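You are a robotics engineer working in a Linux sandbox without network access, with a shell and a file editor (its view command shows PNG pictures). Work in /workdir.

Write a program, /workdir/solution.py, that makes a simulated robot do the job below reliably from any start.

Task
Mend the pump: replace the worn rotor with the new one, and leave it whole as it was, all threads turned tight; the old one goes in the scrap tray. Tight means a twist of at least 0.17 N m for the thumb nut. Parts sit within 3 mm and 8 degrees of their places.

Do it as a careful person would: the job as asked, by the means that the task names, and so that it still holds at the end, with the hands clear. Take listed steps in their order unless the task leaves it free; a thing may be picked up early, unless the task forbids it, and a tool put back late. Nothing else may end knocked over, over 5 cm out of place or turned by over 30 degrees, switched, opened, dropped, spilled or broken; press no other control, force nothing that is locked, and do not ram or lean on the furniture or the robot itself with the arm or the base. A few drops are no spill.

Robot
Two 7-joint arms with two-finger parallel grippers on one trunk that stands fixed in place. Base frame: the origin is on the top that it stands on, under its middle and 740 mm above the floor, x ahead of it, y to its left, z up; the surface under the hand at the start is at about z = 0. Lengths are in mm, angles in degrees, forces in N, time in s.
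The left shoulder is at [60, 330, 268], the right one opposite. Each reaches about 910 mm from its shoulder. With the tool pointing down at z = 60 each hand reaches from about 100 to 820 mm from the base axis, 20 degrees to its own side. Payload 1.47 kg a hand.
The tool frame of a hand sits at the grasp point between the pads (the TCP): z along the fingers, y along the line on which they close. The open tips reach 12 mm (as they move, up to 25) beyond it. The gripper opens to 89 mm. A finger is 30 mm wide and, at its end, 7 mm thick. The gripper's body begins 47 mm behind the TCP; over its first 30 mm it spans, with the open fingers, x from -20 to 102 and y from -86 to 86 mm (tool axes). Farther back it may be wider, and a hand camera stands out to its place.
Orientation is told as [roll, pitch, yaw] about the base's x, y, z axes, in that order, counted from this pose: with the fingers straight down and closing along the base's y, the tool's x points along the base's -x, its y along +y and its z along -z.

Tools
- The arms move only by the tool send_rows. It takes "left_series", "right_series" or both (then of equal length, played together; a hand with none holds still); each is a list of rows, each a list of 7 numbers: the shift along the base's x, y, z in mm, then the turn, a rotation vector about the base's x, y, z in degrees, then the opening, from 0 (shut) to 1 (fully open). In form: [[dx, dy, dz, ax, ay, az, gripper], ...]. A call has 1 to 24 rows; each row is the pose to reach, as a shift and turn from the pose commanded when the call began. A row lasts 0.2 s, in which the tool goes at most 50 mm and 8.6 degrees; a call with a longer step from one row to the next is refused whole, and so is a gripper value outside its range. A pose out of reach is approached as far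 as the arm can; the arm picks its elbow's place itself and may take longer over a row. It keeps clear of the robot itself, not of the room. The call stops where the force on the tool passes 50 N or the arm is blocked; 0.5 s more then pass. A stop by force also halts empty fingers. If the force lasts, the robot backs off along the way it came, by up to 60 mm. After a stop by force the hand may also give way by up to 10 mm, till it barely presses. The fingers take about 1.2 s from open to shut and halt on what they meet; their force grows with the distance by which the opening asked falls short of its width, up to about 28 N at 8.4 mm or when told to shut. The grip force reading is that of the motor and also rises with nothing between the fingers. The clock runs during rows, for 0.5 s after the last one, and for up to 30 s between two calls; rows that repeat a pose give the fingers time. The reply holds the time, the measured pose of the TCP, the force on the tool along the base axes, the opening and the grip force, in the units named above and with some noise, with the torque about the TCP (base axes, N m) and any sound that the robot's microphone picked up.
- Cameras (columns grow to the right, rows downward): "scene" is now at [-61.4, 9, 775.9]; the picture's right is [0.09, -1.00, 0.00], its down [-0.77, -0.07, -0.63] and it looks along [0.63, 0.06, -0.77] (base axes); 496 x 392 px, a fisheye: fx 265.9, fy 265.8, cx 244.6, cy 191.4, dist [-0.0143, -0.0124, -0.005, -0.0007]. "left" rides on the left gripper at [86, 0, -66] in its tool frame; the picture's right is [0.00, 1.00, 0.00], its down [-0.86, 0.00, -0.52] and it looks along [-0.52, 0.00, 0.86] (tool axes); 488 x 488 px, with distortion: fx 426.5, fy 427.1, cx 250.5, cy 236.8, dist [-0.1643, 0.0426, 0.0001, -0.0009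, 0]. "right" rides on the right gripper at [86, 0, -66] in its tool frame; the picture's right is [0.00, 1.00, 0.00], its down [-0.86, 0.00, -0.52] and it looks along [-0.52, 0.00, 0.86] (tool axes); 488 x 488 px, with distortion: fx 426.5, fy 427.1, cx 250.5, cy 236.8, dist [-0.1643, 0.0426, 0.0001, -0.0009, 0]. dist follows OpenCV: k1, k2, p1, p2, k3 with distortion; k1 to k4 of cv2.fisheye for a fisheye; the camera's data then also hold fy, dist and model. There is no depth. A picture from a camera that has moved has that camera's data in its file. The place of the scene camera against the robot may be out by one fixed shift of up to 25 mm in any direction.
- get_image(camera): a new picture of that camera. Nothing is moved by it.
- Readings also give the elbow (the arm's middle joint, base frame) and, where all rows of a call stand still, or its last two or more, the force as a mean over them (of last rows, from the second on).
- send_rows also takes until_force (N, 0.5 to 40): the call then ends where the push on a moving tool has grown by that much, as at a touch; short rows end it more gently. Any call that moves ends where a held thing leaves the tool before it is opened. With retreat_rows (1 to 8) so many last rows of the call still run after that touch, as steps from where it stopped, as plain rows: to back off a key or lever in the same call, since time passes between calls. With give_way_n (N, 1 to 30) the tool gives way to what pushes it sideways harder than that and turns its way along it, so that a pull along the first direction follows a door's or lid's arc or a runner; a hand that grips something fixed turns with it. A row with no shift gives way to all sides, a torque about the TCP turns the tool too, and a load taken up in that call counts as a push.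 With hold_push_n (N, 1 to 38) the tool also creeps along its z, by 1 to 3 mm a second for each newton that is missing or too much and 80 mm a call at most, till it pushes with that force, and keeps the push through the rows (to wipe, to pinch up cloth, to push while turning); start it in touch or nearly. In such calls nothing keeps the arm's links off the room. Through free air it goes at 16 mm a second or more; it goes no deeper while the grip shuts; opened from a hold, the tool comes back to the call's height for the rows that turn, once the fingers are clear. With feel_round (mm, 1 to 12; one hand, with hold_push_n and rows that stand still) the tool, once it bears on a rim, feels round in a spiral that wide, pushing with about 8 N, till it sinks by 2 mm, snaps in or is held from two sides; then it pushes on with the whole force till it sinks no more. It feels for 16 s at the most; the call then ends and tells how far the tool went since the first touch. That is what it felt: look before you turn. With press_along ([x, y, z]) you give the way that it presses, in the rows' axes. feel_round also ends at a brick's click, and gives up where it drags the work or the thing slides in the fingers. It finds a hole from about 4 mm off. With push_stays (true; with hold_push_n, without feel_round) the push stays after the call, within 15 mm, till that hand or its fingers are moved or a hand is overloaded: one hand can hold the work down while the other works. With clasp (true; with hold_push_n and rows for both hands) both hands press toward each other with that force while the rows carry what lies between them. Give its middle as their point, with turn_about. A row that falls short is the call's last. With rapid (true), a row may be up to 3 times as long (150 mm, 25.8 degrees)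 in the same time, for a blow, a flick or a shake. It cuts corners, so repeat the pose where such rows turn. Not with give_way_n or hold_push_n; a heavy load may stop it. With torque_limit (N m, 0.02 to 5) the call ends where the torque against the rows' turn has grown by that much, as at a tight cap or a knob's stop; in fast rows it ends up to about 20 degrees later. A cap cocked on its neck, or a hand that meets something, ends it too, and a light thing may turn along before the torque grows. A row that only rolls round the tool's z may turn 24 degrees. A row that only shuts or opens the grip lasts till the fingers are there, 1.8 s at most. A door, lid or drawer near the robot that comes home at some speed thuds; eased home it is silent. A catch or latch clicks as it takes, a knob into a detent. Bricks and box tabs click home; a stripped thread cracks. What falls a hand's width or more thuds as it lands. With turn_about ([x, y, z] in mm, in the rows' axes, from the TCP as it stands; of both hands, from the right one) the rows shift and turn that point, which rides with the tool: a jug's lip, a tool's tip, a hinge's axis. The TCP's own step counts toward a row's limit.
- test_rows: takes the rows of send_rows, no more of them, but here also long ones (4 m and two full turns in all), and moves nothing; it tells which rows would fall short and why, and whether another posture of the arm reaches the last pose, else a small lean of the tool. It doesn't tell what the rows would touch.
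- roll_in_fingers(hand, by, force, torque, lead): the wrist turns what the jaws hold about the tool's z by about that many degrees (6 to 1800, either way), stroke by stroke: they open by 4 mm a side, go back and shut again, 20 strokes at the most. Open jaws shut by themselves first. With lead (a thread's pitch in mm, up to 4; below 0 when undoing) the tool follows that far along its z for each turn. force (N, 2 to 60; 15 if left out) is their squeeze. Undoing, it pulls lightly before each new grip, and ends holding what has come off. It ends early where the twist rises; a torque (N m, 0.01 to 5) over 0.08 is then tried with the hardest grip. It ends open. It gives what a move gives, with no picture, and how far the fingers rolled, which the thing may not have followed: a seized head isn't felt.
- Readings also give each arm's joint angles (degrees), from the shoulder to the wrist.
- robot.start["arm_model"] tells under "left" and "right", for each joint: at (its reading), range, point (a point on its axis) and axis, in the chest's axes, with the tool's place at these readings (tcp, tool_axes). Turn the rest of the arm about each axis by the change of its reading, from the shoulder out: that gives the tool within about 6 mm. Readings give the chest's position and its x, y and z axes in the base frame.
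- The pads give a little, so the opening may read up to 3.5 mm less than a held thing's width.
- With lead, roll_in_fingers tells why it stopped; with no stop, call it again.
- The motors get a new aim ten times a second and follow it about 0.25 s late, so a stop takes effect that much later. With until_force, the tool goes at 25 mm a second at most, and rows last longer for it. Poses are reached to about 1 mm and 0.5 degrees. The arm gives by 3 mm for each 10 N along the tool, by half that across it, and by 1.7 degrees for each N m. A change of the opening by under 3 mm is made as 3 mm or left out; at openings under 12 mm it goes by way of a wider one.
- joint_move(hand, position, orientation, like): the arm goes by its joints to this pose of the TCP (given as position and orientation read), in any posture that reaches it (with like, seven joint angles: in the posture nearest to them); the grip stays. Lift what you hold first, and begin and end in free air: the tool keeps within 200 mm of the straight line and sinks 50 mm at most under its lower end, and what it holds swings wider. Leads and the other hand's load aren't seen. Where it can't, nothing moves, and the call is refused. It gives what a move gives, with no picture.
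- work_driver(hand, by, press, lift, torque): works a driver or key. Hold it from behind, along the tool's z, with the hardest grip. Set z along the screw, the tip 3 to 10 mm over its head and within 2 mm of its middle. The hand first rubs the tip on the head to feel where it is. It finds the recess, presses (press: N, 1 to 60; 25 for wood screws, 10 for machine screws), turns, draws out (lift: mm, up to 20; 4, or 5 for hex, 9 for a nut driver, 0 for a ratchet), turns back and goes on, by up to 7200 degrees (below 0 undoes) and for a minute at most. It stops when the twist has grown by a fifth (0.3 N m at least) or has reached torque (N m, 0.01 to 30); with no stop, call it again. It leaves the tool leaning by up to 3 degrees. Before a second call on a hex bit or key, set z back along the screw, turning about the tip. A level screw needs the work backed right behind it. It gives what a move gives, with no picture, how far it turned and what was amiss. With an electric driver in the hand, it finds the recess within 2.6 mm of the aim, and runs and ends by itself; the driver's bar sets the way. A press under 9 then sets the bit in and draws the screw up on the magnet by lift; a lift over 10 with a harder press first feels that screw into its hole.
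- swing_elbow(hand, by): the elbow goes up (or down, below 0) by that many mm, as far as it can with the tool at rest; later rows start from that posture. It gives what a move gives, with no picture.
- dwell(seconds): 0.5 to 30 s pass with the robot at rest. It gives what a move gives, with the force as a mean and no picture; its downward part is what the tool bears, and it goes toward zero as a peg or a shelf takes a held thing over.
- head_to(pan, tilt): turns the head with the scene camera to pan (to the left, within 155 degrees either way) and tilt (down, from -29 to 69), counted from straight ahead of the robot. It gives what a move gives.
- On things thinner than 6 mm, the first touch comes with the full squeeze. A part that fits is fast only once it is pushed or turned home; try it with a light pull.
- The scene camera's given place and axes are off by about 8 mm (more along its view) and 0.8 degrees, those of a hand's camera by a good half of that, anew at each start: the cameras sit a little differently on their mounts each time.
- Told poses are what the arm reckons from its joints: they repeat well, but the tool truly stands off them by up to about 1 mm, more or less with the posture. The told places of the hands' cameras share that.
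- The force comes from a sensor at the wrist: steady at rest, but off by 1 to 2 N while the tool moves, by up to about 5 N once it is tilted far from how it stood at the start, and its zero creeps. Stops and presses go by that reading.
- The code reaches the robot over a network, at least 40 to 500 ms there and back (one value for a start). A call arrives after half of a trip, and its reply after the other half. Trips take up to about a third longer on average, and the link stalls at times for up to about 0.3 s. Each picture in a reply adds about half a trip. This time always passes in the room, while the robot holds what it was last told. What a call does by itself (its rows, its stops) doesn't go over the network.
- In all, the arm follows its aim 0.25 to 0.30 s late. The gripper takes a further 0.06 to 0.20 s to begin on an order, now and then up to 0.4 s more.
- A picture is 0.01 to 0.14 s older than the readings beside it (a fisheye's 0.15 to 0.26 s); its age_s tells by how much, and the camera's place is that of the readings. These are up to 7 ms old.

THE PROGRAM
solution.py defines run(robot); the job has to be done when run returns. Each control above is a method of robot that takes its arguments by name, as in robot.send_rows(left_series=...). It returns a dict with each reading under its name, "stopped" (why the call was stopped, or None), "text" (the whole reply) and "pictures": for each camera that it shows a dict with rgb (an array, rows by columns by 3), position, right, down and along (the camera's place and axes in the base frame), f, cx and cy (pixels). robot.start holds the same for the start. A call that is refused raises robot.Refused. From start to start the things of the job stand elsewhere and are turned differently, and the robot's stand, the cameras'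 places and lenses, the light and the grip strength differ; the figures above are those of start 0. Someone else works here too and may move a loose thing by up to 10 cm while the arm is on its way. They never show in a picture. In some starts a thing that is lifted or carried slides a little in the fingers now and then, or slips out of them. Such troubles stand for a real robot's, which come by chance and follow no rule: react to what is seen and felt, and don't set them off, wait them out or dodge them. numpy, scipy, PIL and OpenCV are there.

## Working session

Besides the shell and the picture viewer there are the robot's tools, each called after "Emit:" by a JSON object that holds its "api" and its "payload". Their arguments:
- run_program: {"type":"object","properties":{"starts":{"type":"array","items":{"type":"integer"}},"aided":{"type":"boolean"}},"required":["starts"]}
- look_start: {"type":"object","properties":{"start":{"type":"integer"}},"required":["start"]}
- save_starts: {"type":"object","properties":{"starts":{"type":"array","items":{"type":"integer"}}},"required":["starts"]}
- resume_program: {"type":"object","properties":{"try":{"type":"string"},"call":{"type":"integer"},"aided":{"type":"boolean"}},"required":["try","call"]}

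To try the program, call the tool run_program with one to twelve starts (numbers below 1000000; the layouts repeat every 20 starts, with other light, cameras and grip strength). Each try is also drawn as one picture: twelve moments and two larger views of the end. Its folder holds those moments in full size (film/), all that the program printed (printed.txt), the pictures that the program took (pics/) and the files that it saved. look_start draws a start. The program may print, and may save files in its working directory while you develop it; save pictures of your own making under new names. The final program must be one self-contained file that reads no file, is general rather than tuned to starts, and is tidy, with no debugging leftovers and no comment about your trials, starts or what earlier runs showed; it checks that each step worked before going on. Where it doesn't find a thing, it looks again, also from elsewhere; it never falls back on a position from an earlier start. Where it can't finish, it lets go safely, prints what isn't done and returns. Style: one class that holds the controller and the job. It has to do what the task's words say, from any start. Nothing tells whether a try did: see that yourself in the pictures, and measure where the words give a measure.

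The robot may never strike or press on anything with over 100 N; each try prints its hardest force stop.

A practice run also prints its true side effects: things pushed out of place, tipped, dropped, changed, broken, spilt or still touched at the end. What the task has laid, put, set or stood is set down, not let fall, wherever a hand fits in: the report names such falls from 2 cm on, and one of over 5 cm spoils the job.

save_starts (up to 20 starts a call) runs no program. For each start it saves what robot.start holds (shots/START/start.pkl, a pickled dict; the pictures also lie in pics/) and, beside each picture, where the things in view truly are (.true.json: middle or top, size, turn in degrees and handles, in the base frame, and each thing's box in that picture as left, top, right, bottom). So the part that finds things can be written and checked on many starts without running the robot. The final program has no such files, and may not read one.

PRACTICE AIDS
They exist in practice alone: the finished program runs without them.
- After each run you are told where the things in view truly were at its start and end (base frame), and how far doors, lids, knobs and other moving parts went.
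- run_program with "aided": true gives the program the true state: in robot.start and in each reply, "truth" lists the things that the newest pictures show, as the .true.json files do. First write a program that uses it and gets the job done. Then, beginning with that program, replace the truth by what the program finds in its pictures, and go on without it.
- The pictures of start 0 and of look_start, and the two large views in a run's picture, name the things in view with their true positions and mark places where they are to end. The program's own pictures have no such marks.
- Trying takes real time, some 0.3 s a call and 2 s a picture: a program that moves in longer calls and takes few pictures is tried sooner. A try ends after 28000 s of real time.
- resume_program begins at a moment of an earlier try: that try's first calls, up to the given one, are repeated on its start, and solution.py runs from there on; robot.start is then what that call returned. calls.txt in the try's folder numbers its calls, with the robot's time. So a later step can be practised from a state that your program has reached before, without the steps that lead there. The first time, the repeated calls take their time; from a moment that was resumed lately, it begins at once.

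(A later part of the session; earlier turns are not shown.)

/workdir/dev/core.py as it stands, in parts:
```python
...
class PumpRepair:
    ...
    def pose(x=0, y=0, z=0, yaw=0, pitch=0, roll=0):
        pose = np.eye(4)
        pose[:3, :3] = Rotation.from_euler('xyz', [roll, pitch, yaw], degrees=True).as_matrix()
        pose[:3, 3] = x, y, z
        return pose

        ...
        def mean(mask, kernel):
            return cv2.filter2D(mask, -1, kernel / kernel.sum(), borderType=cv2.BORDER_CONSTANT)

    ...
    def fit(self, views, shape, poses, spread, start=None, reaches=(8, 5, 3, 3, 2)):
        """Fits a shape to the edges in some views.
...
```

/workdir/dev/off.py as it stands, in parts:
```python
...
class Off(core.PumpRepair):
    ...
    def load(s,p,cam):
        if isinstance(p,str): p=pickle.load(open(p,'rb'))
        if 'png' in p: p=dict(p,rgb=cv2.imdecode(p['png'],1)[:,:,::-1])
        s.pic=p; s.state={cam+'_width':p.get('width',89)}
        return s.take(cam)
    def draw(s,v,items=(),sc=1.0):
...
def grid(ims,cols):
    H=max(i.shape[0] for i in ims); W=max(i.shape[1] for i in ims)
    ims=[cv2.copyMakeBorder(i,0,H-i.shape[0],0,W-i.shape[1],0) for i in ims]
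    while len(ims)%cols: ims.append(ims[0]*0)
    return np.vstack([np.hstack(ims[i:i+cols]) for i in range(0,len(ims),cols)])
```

```bash
cd /workdir/dev; cat t1.py t2.py; ls ../runs/00[3567]*/*.pkl; python3 - <<'E'
import pickle,glob
for f in sorted(glob.glob('/workdir/runs/00[3567]*/*.pkl')):
    d=pickle.load(open(f,'rb'))
    print(f,type(d),len(d), list(d.keys())[:12] if isinstance(d,dict) else list(d[0].keys()))
E
```

```text
from off import *
import time
o=Off(); ims=[]
S=[(f'006_{s}',f'runs/006_start{s}/scene.pkl',s) for s in (5,11,15,18)]+[(f'shot{s}',pickle.load(open(f'shots/{s}/start.pkl','rb'))['pictures']['scene'],s) for s in range(20)]
for n,p,s in S:
    t=json.load(open(glob.glob(f'shots/{s}/pics/*scene*.true.json')[0]))['things']; T={x['name']:np.array(x['centre'][:2]) for x in t if 'centre' in x}
    v=o.load(p,'scene'); out=[n]
    for k,tn in (('pump','pump cover'),('tray','scrap tray'),('rotor','new rotor')):
        c=o.patches(v,k,(70,-540),(660,540))
        out.append(k+' '+' '.join(str(np.round(x-T[tn]).astype(int)) for x in c))
        if k=='pump':
            t0=time.time()
            for x in c:
                P,q=o.match(v,'pump',o.pose(*x),21,3,180); out.append('%s y%.0f q%.2f'%(np.round(P[:2,3]-T[tn]),o.yaw_of(P),q))
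                if x is c[0] and len(ims)<8: ims.append(o.draw(v,[('pump',P)],2)[300:600,300:700])
            out.append('%.1fs'%(time.time()-t0))
    print(' | '.join(out))
cv2.imwrite('dev/a.png',grid(ims,4))
from off import *
import time
o=Off(); ims=[]
L=[('007_start3/nuts_table','nut',0),('007_start0/nut_t1','nut',0),('007_start0/nut_t2','nut',0),('007_start3/c3','cover',0),('007_start3/c4','cover',0),('007_start3/c5','cover',0),('007_start8/c4','cover',0),('007_start8/c5','cover',0),
('007_start3/r0','rotor',0),('006_start11/r_new','rotor',0),('007_start3/r1','rotor',0),('007_start3/w4','tray',0),('007_start3/w4','worn',4),('007_start8/w4','worn',0),('007_start8/w3','worn',0),('007_start3/r6','rotor',56)]
for f,k,z in L:
    v=o.load('runs/'+f+'.pkl','right'); c=v['hand'][:2,3]; t0=time.time()
    C=o.patches(v,k,c-160,c+160); out=[f,k]; it=[]
    per={'nut':0,'cover':180,'tray':180}.get(k,90)
    for x in C:
        P,q=o.match(v,k,o.pose(*x,z),*((24,3) if per==180 else (9,1.5)),per); out.append('%s->%s y%.1f q%.2f'%(np.round(x),np.round(P[:2,3],1),o.yaw_of(P),q)); it.append((k,P))
    print(' | '.join(out),'%.2fs'%(time.time()-t0)); ims.append(o.draw(v,it,0.85))
cv2.imwrite('dev/a.png',grid(ims,4))
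../runs/003_start0/fing0.pkl
../runs/003_start0/fing100.pkl
../runs/003_start0/fing15.pkl
../runs/003_start0/fing25.pkl
../runs/003_start0/fing35.pkl
../runs/003_start0/fing50.pkl
../runs/003_start0/fing75.pkl
../runs/003_start0/leaf1.pkl
../runs/003_start0/leaf2.pkl
../runs/003_start0/leaf3.pkl
../runs/003_start0/leaf4.pkl
../runs/003_start0/leaf5.pkl
../runs/003_start0/pump1.pkl
../runs/003_start0/pump2.pkl
../runs/003_start0/pump3.pkl
../runs/003_start0/rot1.pkl
../runs/003_start0/rot2.pkl
../runs/003_start0/rot3.pkl
../runs/003_start0/rot4.pkl
../runs/005_start0/c0.pkl
../runs/005_start0/c1.pkl
../runs/005_start0/c2.pkl
../runs/005_start0/c3.pkl
../runs/005_start0/c4.pkl
../runs/005_start0/empty0.pkl
../runs/005_start0/empty1.pkl
../runs/005_start0/empty2.pkl
../runs/005_start0/empty3.pkl
../runs/005_start0/n0_off.pkl
../runs/005_start0/n0_table.pkl
../runs/005_start0/n0_up.pkl
../runs/005_start0/n1_off.pkl
../runs/005_start0/n1_table.pkl
../runs/005_start0/n1_up.pkl
../runs/005_start0/nocover.pkl
../runs/005_start0/nonuts.pkl
../runs/005_start0/w0.pkl
../runs/005_start0/w1.pkl
../runs/005_start0/w2.pkl
../runs/005_start0/w3.pkl
../runs/005_start0/w4.pkl
../runs/006_start11/l_0.pkl
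../runs/006_start11/l_180.pkl
../runs/006_start11/l_90.pkl
../runs/006_start11/r_0.pkl
../runs/006_start11/r_180.pkl
../runs/006_start11/r_90.pkl
../runs/006_start11/r_hi.pkl
../runs/006_start11/r_new.pkl
../runs/006_start11/scene.pkl
../runs/006_start11/truth.pkl
../runs/006_start15/l_0.pkl
../runs/006_start15/l_90.pkl
../runs/006_start15/r_0.pkl
../runs/006_start15/r_180.pkl
../runs/006_start15/r_90.pkl
../runs/006_start15/r_hi.pkl
../runs/006_start15/r_new.pkl
../runs/006_start15/scene.pkl
../runs/006_start15/truth.pkl
../runs/006_start18/l_0.pkl
../runs/006_start18/l_90.pkl
../runs/006_start18/r_0.pkl
../runs/006_start18/r_180.pkl
../runs/006_start18/r_90.pkl
../runs/006_start18/r_hi.pkl
../runs/006_start18/r_new.pkl
../runs/006_start18/scene.pkl
../runs/006_start18/truth.pkl
../runs/006_start5/l_0.pkl
../runs/006_start5/l_180.pkl
../runs/006_start5/l_90.pkl
../runs/006_start5/r_0.pkl
../runs/006_start5/r_180.pkl
../runs/006_start5/r_90.pkl
../runs/006_start5/r_hi.pkl
../runs/006_start5/r_new.pkl
../runs/006_start5/scene.pkl
../runs/006_start5/truth.pkl
../runs/007_start0/nut_g.pkl
../runs/007_start0/nut_held.pkl
../runs/007_start0/nut_hover.pkl
../runs/007_start0/nut_hover2.pkl
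../runs/007_start0/nut_hover3.pkl
../runs/007_start0/nut_on.pkl
../runs/007_start0/nut_t1.pkl
../runs/007_start0/nut_t2.pkl
../runs/007_start16/nut_g.pkl
../runs/007_start16/nut_held.pkl
../runs/007_start16/nut_hover.pkl
../runs/007_start16/nut_hover2.pkl
../runs/007_start16/nut_on.pkl
../runs/007_start16/nut_t1.pkl
../runs/007_start16/nut_t2.pkl
../runs/007_start3/c1.pkl
../runs/007_start3/c2.pkl
../runs/007_start3/c3.pkl
../runs/007_start3/c4.pkl
../runs/007_start3/c5.pkl
../runs/007_start3/nocover.pkl
../runs/007_start3/nonuts.pkl
../runs/007_start3/nuts_table.pkl
../runs/007_start3/r0.pkl
../runs/007_start3/r1.pkl
../runs/007_start3/r2.pkl
../runs/007_start3/r3.pkl
../runs/007_start3/r4.pkl
../runs/007_start3/r5.pkl
../runs/007_start3/r6.pkl
../runs/007_start3/s1.pkl
../runs/007_start3/w1.pkl
../runs/007_start3/w2.pkl
../runs/007_start3/w4.pkl
../runs/007_start8/c1.pkl
../runs/007_start8/c2.pkl
../runs/007_start8/c2b.pkl
../runs/007_start8/c3.pkl
../runs/007_start8/c4.pkl
../runs/007_start8/c5.pkl
../runs/007_start8/nocover.pkl
../runs/007_start8/nonuts.pkl
../runs/007_start8/nuts_table.pkl
../runs/007_start8/s1.pkl
../runs/007_start8/s2.pkl
../runs/007_start8/w1.pkl
../runs/007_start8/w2.pkl
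../runs/007_start8/w3.pkl
../runs/007_start8/w4.pkl
/workdir/runs/003_start0/fing0.pkl <class 'dict'> 12 ['position', 'right', 'down', 'along', 'f', 'cx', 'cy', 'fy', 'dist', 'model', 'age_s', 'rgb']
/workdir/runs/003_start0/fing100.pkl <class 'dict'> 12 ['position', 'right', 'down', 'along', 'f', 'cx', 'cy', 'fy', 'dist', 'model', 'age_s', 'rgb']
/workdir/runs/003_start0/fing15.pkl <class 'dict'> 12 ['position', 'right', 'down', 'along', 'f', 'cx', 'cy', 'fy', 'dist', 'model', 'age_s', 'rgb']
/workdir/runs/003_start0/fing25.pkl <class 'dict'> 12 ['position', 'right', 'down', 'along', 'f', 'cx', 'cy', 'fy', 'dist', 'model', 'age_s', 'rgb']
/workdir/runs/003_start0/fing35.pkl <class 'dict'> 12 ['position', 'right', 'down', 'along', 'f', 'cx', 'cy', 'fy', 'dist', 'model', 'age_s', 'rgb']
/workdir/runs/003_start0/fing50.pkl <class 'dict'> 12 ['position', 'right', 'down', 'along', 'f', 'cx', 'cy', 'fy', 'dist', 'model', 'age_s', 'rgb']
/workdir/runs/003_start0/fing75.pkl <class 'dict'> 12 ['position', 'right', 'down', 'along', 'f', 'cx', 'cy', 'fy', 'dist', 'model', 'age_s', 'rgb']
/workdir/runs/003_start0/leaf1.pkl <class 'dict'> 12 ['position', 'right', 'down', 'along', 'f', 'cx', 'cy', 'fy', 'dist', 'model', 'age_s', 'rgb']
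/workdir/runs/003_start0/leaf2.pkl <class 'dict'> 12 ['position', 'right', 'down', 'along', 'f', 'cx', 'cy', 'fy', 'dist', 'model', 'age_s', 'rgb']
/workdir/runs/003_start0/leaf3.pkl <class 'dict'> 12 ['position', 'right', 'down', 'along', 'f', 'cx', 'cy', 'fy', 'dist', 'model', 'age_s', 'rgb']
/workdir/runs/003_start0/leaf4.pkl <class 'dict'> 12 ['position', 'right', 'down', 'along', 'f', 'cx', 'cy', 'fy', 'dist', 'model', 'age_s', 'rgb']
/workdir/runs/003_start0/leaf5.pkl <class 'dict'> 12 ['position', 'right', 'down', 'along', 'f', 'cx', 'cy', 'fy', 'dist', 'model', 'age_s', 'rgb']
/workdir/runs/003_start0/pump1.pkl <class 'dict'> 12 ['position', 'right', 'down', 'along', 'f', 'cx', 'cy', 'fy', 'dist', 'model', 'age_s', 'rgb']
/workdir/runs/003_start0/pump2.pkl <class 'dict'> 12 ['position', 'right', 'down', 'along', 'f', 'cx', 'cy', 'fy', 'dist', 'model', 'age_s', 'rgb']
/workdir/runs/003_start0/pump3.pkl <class 'dict'> 12 ['position', 'right', 'down', 'along', 'f', 'cx', 'cy', 'fy', 'dist', 'model', 'age_s', 'rgb']
/workdir/runs/003_start0/rot1.pkl <class 'dict'> 12 ['position', 'right', 'down', 'along', 'f', 'cx', 'cy', 'fy', 'dist', 'model', 'age_s', 'rgb']
/workdir/runs/003_start0/rot2.pkl <class 'dict'> 12 ['position', 'right', 'down', 'along', 'f', 'cx', 'cy', 'fy', 'dist', 'model', 'age_s', 'rgb']
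/workdir/runs/003_start0/rot3.pkl <class 'dict'> 12 ['position', 'right', 'down', 'along', 'f', 'cx', 'cy', 'fy', 'dist', 'model', 'age_s', 'rgb']
/workdir/runs/003_start0/rot4.pkl <class 'dict'> 12 ['position', 'right', 'down', 'along', 'f', 'cx', 'cy', 'fy', 'dist', 'model', 'age_s', 'rgb']
/workdir/runs/005_start0/c0.pkl <class 'dict'> 12 ['position', 'right', 'down', 'along', 'f', 'cx', 'cy', 'fy', 'dist', 'model', 'age_s', 'rgb']
/workdir/runs/005_start0/c1.pkl <class 'dict'> 12 ['position', 'right', 'down', 'along', 'f', 'cx', 'cy', 'fy', 'dist', 'model', 'age_s', 'rgb']
/workdir/runs/005_start0/c2.pkl <class 'dict'> 12 ['position', 'right', 'down', 'along', 'f', 'cx', 'cy', 'fy', 'dist', 'model', 'age_s', 'rgb']
/workdir/runs/005_start0/c3.pkl <class 'dict'> 12 ['position', 'right', 'down', 'along', 'f', 'cx', 'cy', 'fy', 'dist', 'model', 'age_s', 'rgb']
/workdir/runs/005_start0/c4.pkl <class 'dict'> 12 ['position', 'right', 'down', 'along', 'f', 'cx', 'cy', 'fy', 'dist', 'model', 'age_s', 'rgb']
/workdir/runs/005_start0/empty0.pkl <class 'dict'> 12 ['position', 'right', 'down', 'along', 'f', 'cx', 'cy', 'fy', 'dist', 'model', 'age_s', 'rgb']
/workdir/runs/005_start0/empty1.pkl <class 'dict'> 12 ['position', 'right', 'down', 'along', 'f', 'cx', 'cy', 'fy', 'dist', 'model', 'age_s', 'rgb']
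/workdir/runs/005_start0/empty2.pkl <class 'dict'> 12 ['position', 'right', 'down', 'along', 'f', 'cx', 'cy', 'fy', 'dist', 'model', 'age_s', 'rgb']
/workdir/runs/005_start0/empty3.pkl <class 'dict'> 12 ['position', 'right', 'down', 'along', 'f', 'cx', 'cy', 'fy', 'dist', 'model', 'age_s', 'rgb']
/workdir/runs/005_start0/n0_off.pkl <class 'dict'> 12 ['position', 'right', 'down', 'along', 'f', 'cx', 'cy', 'fy', 'dist', 'model', 'age_s', 'rgb']
/workdir/runs/005_start0/n0_table.pkl <class 'dict'> 12 ['position', 'right', 'down', 'along', 'f', 'cx', 'cy', 'fy', 'dist', 'model', 'age_s', 'rgb']
/workdir/runs/005_start0/n0_up.pkl <class 'dict'> 12 ['position', 'right', 'down', 'along', 'f', 'cx', 'cy', 'fy', 'dist', 'model', 'age_s', 'rgb']
/workdir/runs/005_start0/n1_off.pkl <class 'dict'> 12 ['position', 'right', 'down', 'along', 'f', 'cx', 'cy', 'fy', 'dist', 'model', 'age_s', 'rgb']
/workdir/runs/005_start0/n1_table.pkl <class 'dict'> 12 ['position', 'right', 'down', 'along', 'f', 'cx', 'cy', 'fy', 'dist', 'model', 'age_s', 'rgb']
/workdir/runs/005_start0/n1_up.pkl <class 'dict'> 12 ['position', 'right', 'down', 'along', 'f', 'cx', 'cy', 'fy', 'dist', 'model', 'age_s', 'rgb']
/workdir/runs/005_start0/nocover.pkl <class 'dict'> 12 ['position', 'right', 'down', 'along', 'f', 'cx', 'cy', 'fy', 'dist', 'model', 'age_s', 'rgb']
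/workdir/runs/005_start0/nonuts.pkl <class 'dict'> 12 ['position', 'right', 'down', 'along', 'f', 'cx', 'cy', 'fy', 'dist', 'model', 'age_s', 'rgb']
/workdir/runs/005_start0/w0.pkl <class 'dict'> 12 ['position', 'right', 'down', 'along', 'f', 'cx', 'cy', 'fy', 'dist', 'model', 'age_s', 'rgb']
/workdir/runs/005_start0/w1.pkl <class 'dict'> 12 ['position', 'right', 'down', 'along', 'f', 'cx', 'cy', 'fy', 'dist', 'model', 'age_s', 'rgb']
/workdir/runs/005_start0/w2.pkl <class 'dict'> 12 ['position', 'right', 'down', 'along', 'f', 'cx', 'cy', 'fy', 'dist', 'model', 'age_s', 'rgb']
/workdir/runs/005_start0/w3.pkl <class 'dict'> 12 ['position', 'right', 'down', 'along', 'f', 'cx', 'cy', 'fy', 'dist', 'model', 'age_s', 'rgb']
/workdir/runs/005_start0/w4.pkl <class 'dict'> 12 ['position', 'right', 'down', 'along', 'f', 'cx', 'cy', 'fy', 'dist', 'model', 'age_s', 'rgb']
/workdir/runs/006_start11/l_0.pkl <class 'dict'> 15 ['position', 'right', 'down', 'along', 'f', 'cx', 'cy', 'fy', 'dist', 'model', 'age_s', 'rgb']
/workdir/runs/006_start11/l_180.pkl <class 'dict'> 15 ['position', 'right', 'down', 'along', 'f', 'cx', 'cy', 'fy', 'dist', 'model', 'age_s', 'rgb']
/workdir/runs/006_start11/l_90.pkl <class 'dict'> 15 ['position', 'right', 'down', 'along', 'f', 'cx', 'cy', 'fy', 'dist', 'model', 'age_s', 'rgb']
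/workdir/runs/006_start11/r_0.pkl <class 'dict'> 15 ['position', 'right', 'down', 'along', 'f', 'cx', 'cy', 'fy', 'dist', 'model', 'age_s', 'rgb']
/workdir/runs/006_start11/r_180.pkl <class 'dict'> 15 ['position', 'right', 'down', 'along', 'f', 'cx', 'cy', 'fy', 'dist', 'model', 'age_s', 'rgb']
/workdir/runs/006_start11/r_90.pkl <class 'dict'> 15 ['position', 'right', 'down', 'along', 'f', 'cx', 'cy', 'fy', 'dist', 'model', 'age_s', 'rgb']
/workdir/runs/006_start11/r_hi.pkl <class 'dict'> 15 ['position', 'right', 'down', 'along', 'f', 'cx', 'cy', 'fy', 'dist', 'model', 'age_s', 'rgb']
/workdir/runs/006_start11/r_new.pkl <class 'dict'> 15 ['position', 'right', 'down', 'along', 'f', 'cx', 'cy', 'fy', 'dist', 'model', 'age_s', 'rgb']
/workdir/runs/006_start11/scene.pkl <class 'dict'> 12 ['position', 'right', 'down', 'along', 'f', 'cx', 'cy', 'fy', 'dist', 'model', 'age_s', 'rgb']
/workdir/runs/006_start11/truth.pkl <class 'list'> 8 ['name', 'centre', 'size', 'yaw', 'tilt', 'foot_top_z']
/workdir/runs/006_start15/l_0.pkl <class 'dict'> 15 ['position', 'right', 'down', 'along', 'f', 'cx', 'cy', 'fy', 'dist', 'model', 'age_s', 'rgb']
/workdir/runs/006_start15/l_90.pkl <class 'dict'> 15 ['position', 'right', 'down', 'along', 'f', 'cx', 'cy', 'fy', 'dist', 'model', 'age_s', 'rgb']
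/workdir/runs/006_start15/r_0.pkl <class 'dict'> 15 ['position', 'right', 'down', 'along', 'f', 'cx', 'cy', 'fy', 'dist', 'model', 'age_s', 'rgb']
/workdir/runs/006_start15/r_180.pkl <class 'dict'> 15 ['position', 'right', 'down', 'along', 'f', 'cx', 'cy', 'fy', 'dist', 'model', 'age_s', 'rgb']
/workdir/runs/006_start15/r_90.pkl <class 'dict'> 15 ['position', 'right', 'down', 'along', 'f', 'cx', 'cy', 'fy', 'dist', 'model', 'age_s', 'rgb']
/workdir/runs/006_start15/r_hi.pkl <class 'dict'> 15 ['position', 'right', 'down', 'along', 'f', 'cx', 'cy', 'fy', 'dist', 'model', 'age_s', 'rgb']
/workdir/runs/006_start15/r_new.pkl <class 'dict'> 15 ['position', 'right', 'down', 'along', 'f', 'cx', 'cy', 'fy', 'dist', 'model', 'age_s', 'rgb']
/workdir/runs/006_start15/scene.pkl <class 'dict'> 12 ['position', 'right', 'down', 'along', 'f', 'cx', 'cy', 'fy', 'dist', 'model', 'age_s', 'rgb']
/workdir/runs/006_start15/truth.pkl <class 'list'> 8 ['name', 'centre', 'size', 'yaw', 'tilt', 'foot_top_z']
/workdir/runs/006_start18/l_0.pkl <class 'dict'> 15 ['position', 'right', 'down', 'along', 'f', 'cx', 'cy', 'fy', 'dist', 'model', 'age_s', 'rgb']
/workdir/runs/006_start18/l_90.pkl <class 'dict'> 15 ['position', 'right', 'down', 'along', 'f', 'cx', 'cy', 'fy', 'dist', 'model', 'age_s', 'rgb']
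/workdir/runs/006_start18/r_0.pkl <class 'dict'> 15 ['position', 'right', 'down', 'along', 'f', 'cx', 'cy', 'fy', 'dist', 'model', 'age_s', 'rgb']
/workdir/runs/006_start18/r_180.pkl <class 'dict'> 15 ['position', 'right', 'down', 'along', 'f', 'cx', 'cy', 'fy', 'dist', 'model', 'age_s', 'rgb']
/workdir/runs/006_start18/r_90.pkl <class 'dict'> 15 ['position', 'right', 'down', 'along', 'f', 'cx', 'cy', 'fy', 'dist', 'model', 'age_s', 'rgb']
/workdir/runs/006_start18/r_hi.pkl <class 'dict'> 15 ['position', 'right', 'down', 'along', 'f', 'cx', 'cy', 'fy', 'dist', 'model', 'age_s', 'rgb']
/workdir/runs/006_start18/r_new.pkl <class 'dict'> 15 ['position', 'right', 'down', 'along', 'f', 'cx', 'cy', 'fy', 'dist', 'model', 'age_s', 'rgb']
/workdir/runs/006_start18/scene.pkl <class 'dict'> 12 ['position', 'right', 'down', 'along', 'f', 'cx', 'cy', 'fy', 'dist', 'model', 'age_s', 'rgb']
/workdir/runs/006_start18/truth.pkl <class 'list'> 7 ['name', 'centre', 'size', 'yaw', 'tilt', 'foot_top_z']
/workdir/runs/006_start5/l_0.pkl <class 'dict'> 15 ['position', 'right', 'down', 'along', 'f', 'cx', 'cy', 'fy', 'dist', 'model', 'age_s', 'rgb']
/workdir/runs/006_start5/l_180.pkl <class 'dict'> 15 ['position', 'right', 'down', 'along', 'f', 'cx', 'cy', 'fy', 'dist', 'model', 'age_s', 'rgb']
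/workdir/runs/006_start5/l_90.pkl <class 'dict'> 15 ['position', 'right', 'down', 'along', 'f', 'cx', 'cy', 'fy', 'dist', 'model', 'age_s', 'rgb']
/workdir/runs/006_start5/r_0.pkl <class 'dict'> 15 ['position', 'right', 'down', 'along', 'f', 'cx', 'cy', 'fy', 'dist', 'model', 'age_s', 'rgb']
/workdir/runs/006_start5/r_180.pkl <class 'dict'> 15 ['position', 'right', 'down', 'along', 'f', 'cx', 'cy', 'fy', 'dist', 'model', 'age_s', 'rgb']
/workdir/runs/006_start5/r_90.pkl <class 'dict'> 15 ['position', 'right', 'down', 'along', 'f', 'cx', 'cy', 'fy', 'dist', 'model', 'age_s', 'rgb']
/workdir/runs/006_start5/r_hi.pkl <class 'dict'> 15 ['position', 'right', 'down', 'along', 'f', 'cx', 'cy', 'fy', 'dist', 'model', 'age_s', 'rgb']
/workdir/runs/006_start5/r_new.pkl <class 'dict'> 15 ['position', 'right', 'down', 'along', 'f', 'cx', 'cy', 'fy', 'dist', 'model', 'age_s', 'rgb']
/workdir/runs/006_start5/scene.pkl <class 'dict'> 12 ['position', 'right', 'down', 'along', 'f', 'cx', 'cy', 'fy', 'dist', 'model', 'age_s', 'rgb']
/workdir/runs/006_start5/truth.pkl <class 'list'> 8 ['name', 'centre', 'size', 'yaw', 'tilt', 'foot_top_z']
/workdir/runs/007_start0/nut_g.pkl <class 'dict'> 16 ['position', 'right', 'down', 'along', 'f', 'cx', 'cy', 'fy', 'dist', 'model', 'age_s', 'rgb']
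/workdir/runs/007_start0/nut_held.pkl <class 'dict'> 16 ['position', 'right', 'down', 'along', 'f', 'cx', 'cy', 'fy', 'dist', 'model', 'age_s', 'rgb']
/workdir/runs/007_start0/nut_hover.pkl <class 'dict'> 16 ['position', 'right', 'down', 'along', 'f', 'cx', 'cy', 'fy', 'dist', 'model', 'age_s', 'rgb']
/workdir/runs/007_start0/nut_hover2.pkl <class 'dict'> 16 ['position', 'right', 'down', 'along', 'f', 'cx', 'cy', 'fy', 'dist', 'model', 'age_s', 'rgb']
/workdir/runs/007_start0/nut_hover3.pkl <class 'dict'> 16 ['position', 'right', 'down', 'along', 'f', 'cx', 'cy', 'fy', 'dist', 'model', 'age_s', 'rgb']
/workdir/runs/007_start0/nut_on.pkl <class 'dict'> 16 ['position', 'right', 'down', 'along', 'f', 'cx', 'cy', 'fy', 'dist', 'model', 'age_s', 'rgb']
/workdir/runs/007_start0/nut_t1.pkl <class 'dict'> 16 ['position', 'right', 'down', 'along', 'f', 'cx', 'cy', 'fy', 'dist', 'model', 'age_s', 'rgb']
/workdir/runs/007_start0/nut_t2.pkl <class 'dict'> 16 ['position', 'right', 'down', 'along', 'f', 'cx', 'cy', 'fy', 'dist', 'model', 'age_s', 'rgb']
/workdir/runs/007_start16/nut_g.pkl <class 'dict'> 16 ['position', 'right', 'down', 'along', 'f', 'cx', 'cy', 'fy', 'dist', 'model', 'age_s', 'rgb']
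/workdir/runs/007_start16/nut_held.pkl <class 'dict'> 16 ['position', 'right', 'down', 'along', 'f', 'cx', 'cy', 'fy', 'dist', 'model', 'age_s', 'rgb']
/workdir/runs/007_start16/nut_hover.pkl <class 'dict'> 16 ['position', 'right', 'down', 'along', 'f', 'cx', 'cy', 'fy', 'dist', 'model', 'age_s', 'rgb']
/workdir/runs/007_start16/nut_hover2.pkl <class 'dict'> 16 ['position', 'right', 'down', 'along', 'f', 'cx', 'cy', 'fy', 'dist', 'model', 'age_s', 'rgb']
/workdir/runs/007_start16/nut_on.pkl <class 'dict'> 16 ['position', 'right', 'down', 'along', 'f', 'cx', 'cy', 'fy', 'dist', 'model', 'age_s', 'rgb']
/workdir/runs/007_start16/nut_t1.pkl <class 'dict'> 16 ['position', 'right', 'down', 'along', 'f', 'cx', 'cy', 'fy', 'dist', 'model', 'age_s', 'rgb']
/workdir/runs/007_start16/nut_t2.pkl <class 'dict'> 16 ['position', 'right', 'down', 'along', 'f', 'cx', 'cy', 'fy', 'dist', 'model', 'age_s', 'rgb']
/workdir/runs/007_start3/c1.pkl <class 'dict'> 16 ['position', 'right', 'down', 'along', 'f', 'cx', 'cy', 'fy', 'dist', 'model', 'age_s', 'rgb']
/workdir/runs/007_start3/c2.pkl <class 'dict'> 16 ['position', 'right', 'down', 'along', 'f', 'cx', 'cy', 'fy', 'dist', 'model', 'age_s', 'rgb']
/workdir/runs/007_start3/c3.pkl <class 'dict'> 16 ['position', 'right', 'down', 'along', 'f', 'cx', 'cy', 'fy', 'dist', 'model', 'age_s', 'rgb']
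/workdir/runs/007_start3/c4.pkl <class 'dict'> 16 ['position', 'right', 'down', 'along', 'f', 'cx', 'cy', 'fy', 'dist', 'model', 'age_s', 'rgb']
/workdir/runs/007_start3/c5.pkl <class 'dict'> 16 ['position', 'right', 'down', 'along', 'f', 'cx', 'cy', 'fy', 'dist', 'model', 'age_s', 'rgb']
/workdir/runs/007_start3/nocover.pkl <class 'dict'> 16 ['position', 'right', 'down', 'along', 'f', 'cx', 'cy', 'fy', 'dist', 'model', 'age_s', 'rgb']
/workdir/runs/007_start3/nonuts.pkl <class 'dict'> 16 ['position', 'right', 'down', 'along', 'f', 'cx', 'cy', 'fy', 'dist', 'model', 'age_s', 'rgb']
/workdir/runs/007_start3/nuts_table.pkl <class 'dict'> 16 ['position', 'right', 'down', 'along', 'f', 'cx', 'cy', 'fy', 'dist', 'model', 'age_s', 'rgb']
/workdir/runs/007_start3/r0.pkl <class 'dict'> 16 ['position', 'right', 'down', 'along', 'f', 'cx', 'cy', 'fy', 'dist', 'model', 'age_s', 'rgb']
/workdir/runs/007_start3/r1.pkl <class 'dict'> 16 ['position', 'right', 'down', 'along', 'f', 'cx', 'cy', 'fy', 'dist', 'model', 'age_s', 'rgb']
/workdir/runs/007_start3/r2.pkl <class 'dict'> 16 ['position', 'right', 'down', 'along', 'f', 'cx', 'cy', 'fy', 'dist', 'model', 'age_s', 'rgb']
/workdir/runs/007_start3/r3.pkl <class 'dict'> 16 ['position', 'right', 'down', 'along', 'f', 'cx', 'cy', 'fy', 'dist', 'model', 'age_s', 'rgb']
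/workdir/runs/007_start3/r4.pkl <class 'dict'> 16 ['position', 'right', 'down', 'along', 'f', 'cx', 'cy', 'fy', 'dist', 'model', 'age_s', 'rgb']
/workdir/runs/007_start3/r5.pkl <class 'dict'> 16 ['position', 'right', 'down', 'along', 'f', 'cx', 'cy', 'fy', 'dist', 'model', 'age_s', 'rgb']
/workdir/runs/007_start3/r6.pkl <class 'dict'> 16 ['position', 'right', 'down', 'along', 'f', 'cx', 'cy', 'fy', 'dist', 'model', 'age_s', 'rgb']
/workdir/runs/007_start3/s1.pkl <class 'dict'> 13 ['position', 'right', 'down', 'along', 'f', 'cx', 'cy', 'fy', 'dist', 'model', 'age_s', 'rgb']
/workdir/runs/007_start3/w1.pkl <class 'dict'> 16 ['position', 'right', 'down', 'along', 'f', 'cx', 'cy', 'fy', 'dist', 'model', 'age_s', 'rgb']
/workdir/runs/007_start3/w2.pkl <class 'dict'> 16 ['position', 'right', 'down', 'along', 'f', 'cx', 'cy', 'fy', 'dist', 'model', 'age_s', 'rgb']
/workdir/runs/007_start3/w4.pkl <class 'dict'> 16 ['position', 'right', 'down', 'along', 'f', 'cx', 'cy', 'fy', 'dist', 'model', 'age_s', 'rgb']
/workdir/runs/007_start8/c1.pkl <class 'dict'> 16 ['position', 'right', 'down', 'along', 'f', 'cx', 'cy', 'fy', 'dist', 'model', 'age_s', 'rgb']
/workdir/runs/007_start8/c2.pkl <class 'dict'> 16 ['position', 'right', 'down', 'along', 'f', 'cx', 'cy', 'fy', 'dist', 'model', 'age_s', 'rgb']
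/workdir/runs/007_start8/c2b.pkl <class 'dict'> 16 ['position', 'right', 'down', 'along', 'f', 'cx', 'cy', 'fy', 'dist', 'model', 'age_s', 'rgb']
/workdir/runs/007_start8/c3.pkl <class 'dict'> 16 ['position', 'right', 'down', 'along', 'f', 'cx', 'cy', 'fy', 'dist', 'model', 'age_s', 'rgb']
/workdir/runs/007_start8/c4.pkl <class 'dict'> 16 ['position', 'right', 'down', 'along', 'f', 'cx', 'cy', 'fy', 'dist', 'model', 'age_s', 'rgb']
/workdir/runs/007_start8/c5.pkl <class 'dict'> 16 ['position', 'right', 'down', 'along', 'f', 'cx', 'cy', 'fy', 'dist', 'model', 'age_s', 'rgb']
/workdir/runs/007_start8/nocover.pkl <class 'dict'> 16 ['position', 'right', 'down', 'along', 'f', 'cx', 'cy', 'fy', 'dist', 'model', 'age_s', 'rgb']
/workdir/runs/007_start8/nonuts.pkl <class 'dict'> 16 ['position', 'right', 'down', 'along', 'f', 'cx', 'cy', 'fy', 'dist', 'model', 'age_s', 'rgb']
/workdir/runs/007_start8/nuts_table.pkl <class 'dict'> 16 ['position', 'right', 'down', 'along', 'f', 'cx', 'cy', 'fy', 'dist', 'model', 'age_s', 'rgb']
/workdir/runs/007_start8/s1.pkl <class 'dict'> 13 ['position', 'right', 'down', 'along', 'f', 'cx', 'cy', 'fy', 'dist', 'model', 'age_s', 'rgb']
/workdir/runs/007_start8/s2.pkl <class 'dict'> 13 ['position', 'right', 'down', 'along', 'f', 'cx', 'cy', 'fy', 'dist', 'model', 'age_s', 'rgb']
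/workdir/runs/007_start8/w1.pkl <class 'dict'> 16 ['position', 'right', 'down', 'along', 'f', 'cx', 'cy', 'fy', 'dist', 'model', 'age_s', 'rgb']
/workdir/runs/007_start8/w2.pkl <class 'dict'> 16 ['position', 'right', 'down', 'along', 'f', 'cx', 'cy', 'fy', 'dist', 'model', 'age_s', 'rgb']
/workdir/runs/007_start8/w3.pkl <class 'dict'> 16 ['position', 'right', 'down', 'along', 'f', 'cx', 'cy', 'fy', 'dist', 'model', 'age_s', 'rgb']
/workdir/runs/007_start8/w4.pkl <class 'dict'> 16 ['position', 'right', 'down', 'along', 'f', 'cx', 'cy', 'fy', 'dist', 'model', 'age_s', 'rgb']
```

```bash
cd /workdir/dev; cat > t8.py <<'E'
from off import *
o=Off(); P=pickle.load(open('/workdir/runs/008_start5/pics.pkl','rb'))
def rb(hx,hy,r,z):
    a=(np.arange(24)+.5)*2*np.pi/24
    return np.c_[np.sign(np.cos(a))*(hx-r)+r*np.cos(a),np.sign(np.sin(a))*(hy-r)+r*np.sin(a),np.full(24,z)]
ims=[]
V=[]
for i in (11,12,10,3):
    p=P[i]; o.mount[p['cam']]=P[11]['mount'] if p['cam']=='right' else o.pose(-3.1,.4,.6,0,.4,.5); V.append(o.load(p,p['cam']))
T=o.pose(290.3,200)
best=[]
for top in (49,49.5,50):
  for bot in (46,47,48,49,50):
    for r in (6,9,12):
        sh={'t':(np.vstack([rb(top,top+15,r,27.5),rb(bot,bot+15,r,0.5)]),'red',1,())}
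        qs=[o.fit([v],sh,lambda x:[v['eye']@T@o.pose(x[0],x[1],0,x[2])],(10,10,10)) for v in V[:2]]
        best.append((np.mean([q for _,q in qs]),top,bot,r,qs[0][0]))
best.sort(key=lambda b:-b[0])
for b in best[:6]: print(b)
_,top,bot,r,_=best[0]
sh={'t':(np.vstack([rb(top,top+15,r,27.5),rb(bot,bot+15,r,0.5)]),'red',1,())}
cv2.imwrite('a.png',grid([o.draw(v,[(sh,T)],1.5) for v in V[:2]],2))
E
python3 t8.py
```

```text
(np.float64(0.86875), 50, 49, 12, array([-0.46, -0.05, -0.15]))
(np.float64(0.8656250000000001), 50, 46, 12, array([-0.5 , -0.04, -0.14]))
(np.float64(0.840625), 49.5, 50, 12, array([ 0.07, -0.09, -0.1 ]))
(np.float64(0.821875), 49.5, 47, 12, array([ 0.15,  0.38, -0.22]))
(np.float64(0.8125), 49.5, 47, 9, array([ 0.17,  0.36, -0.2 ]))
(np.float64(0.790625), 49.5, 50, 9, array([ 0.08,  0.37, -0.17]))
```

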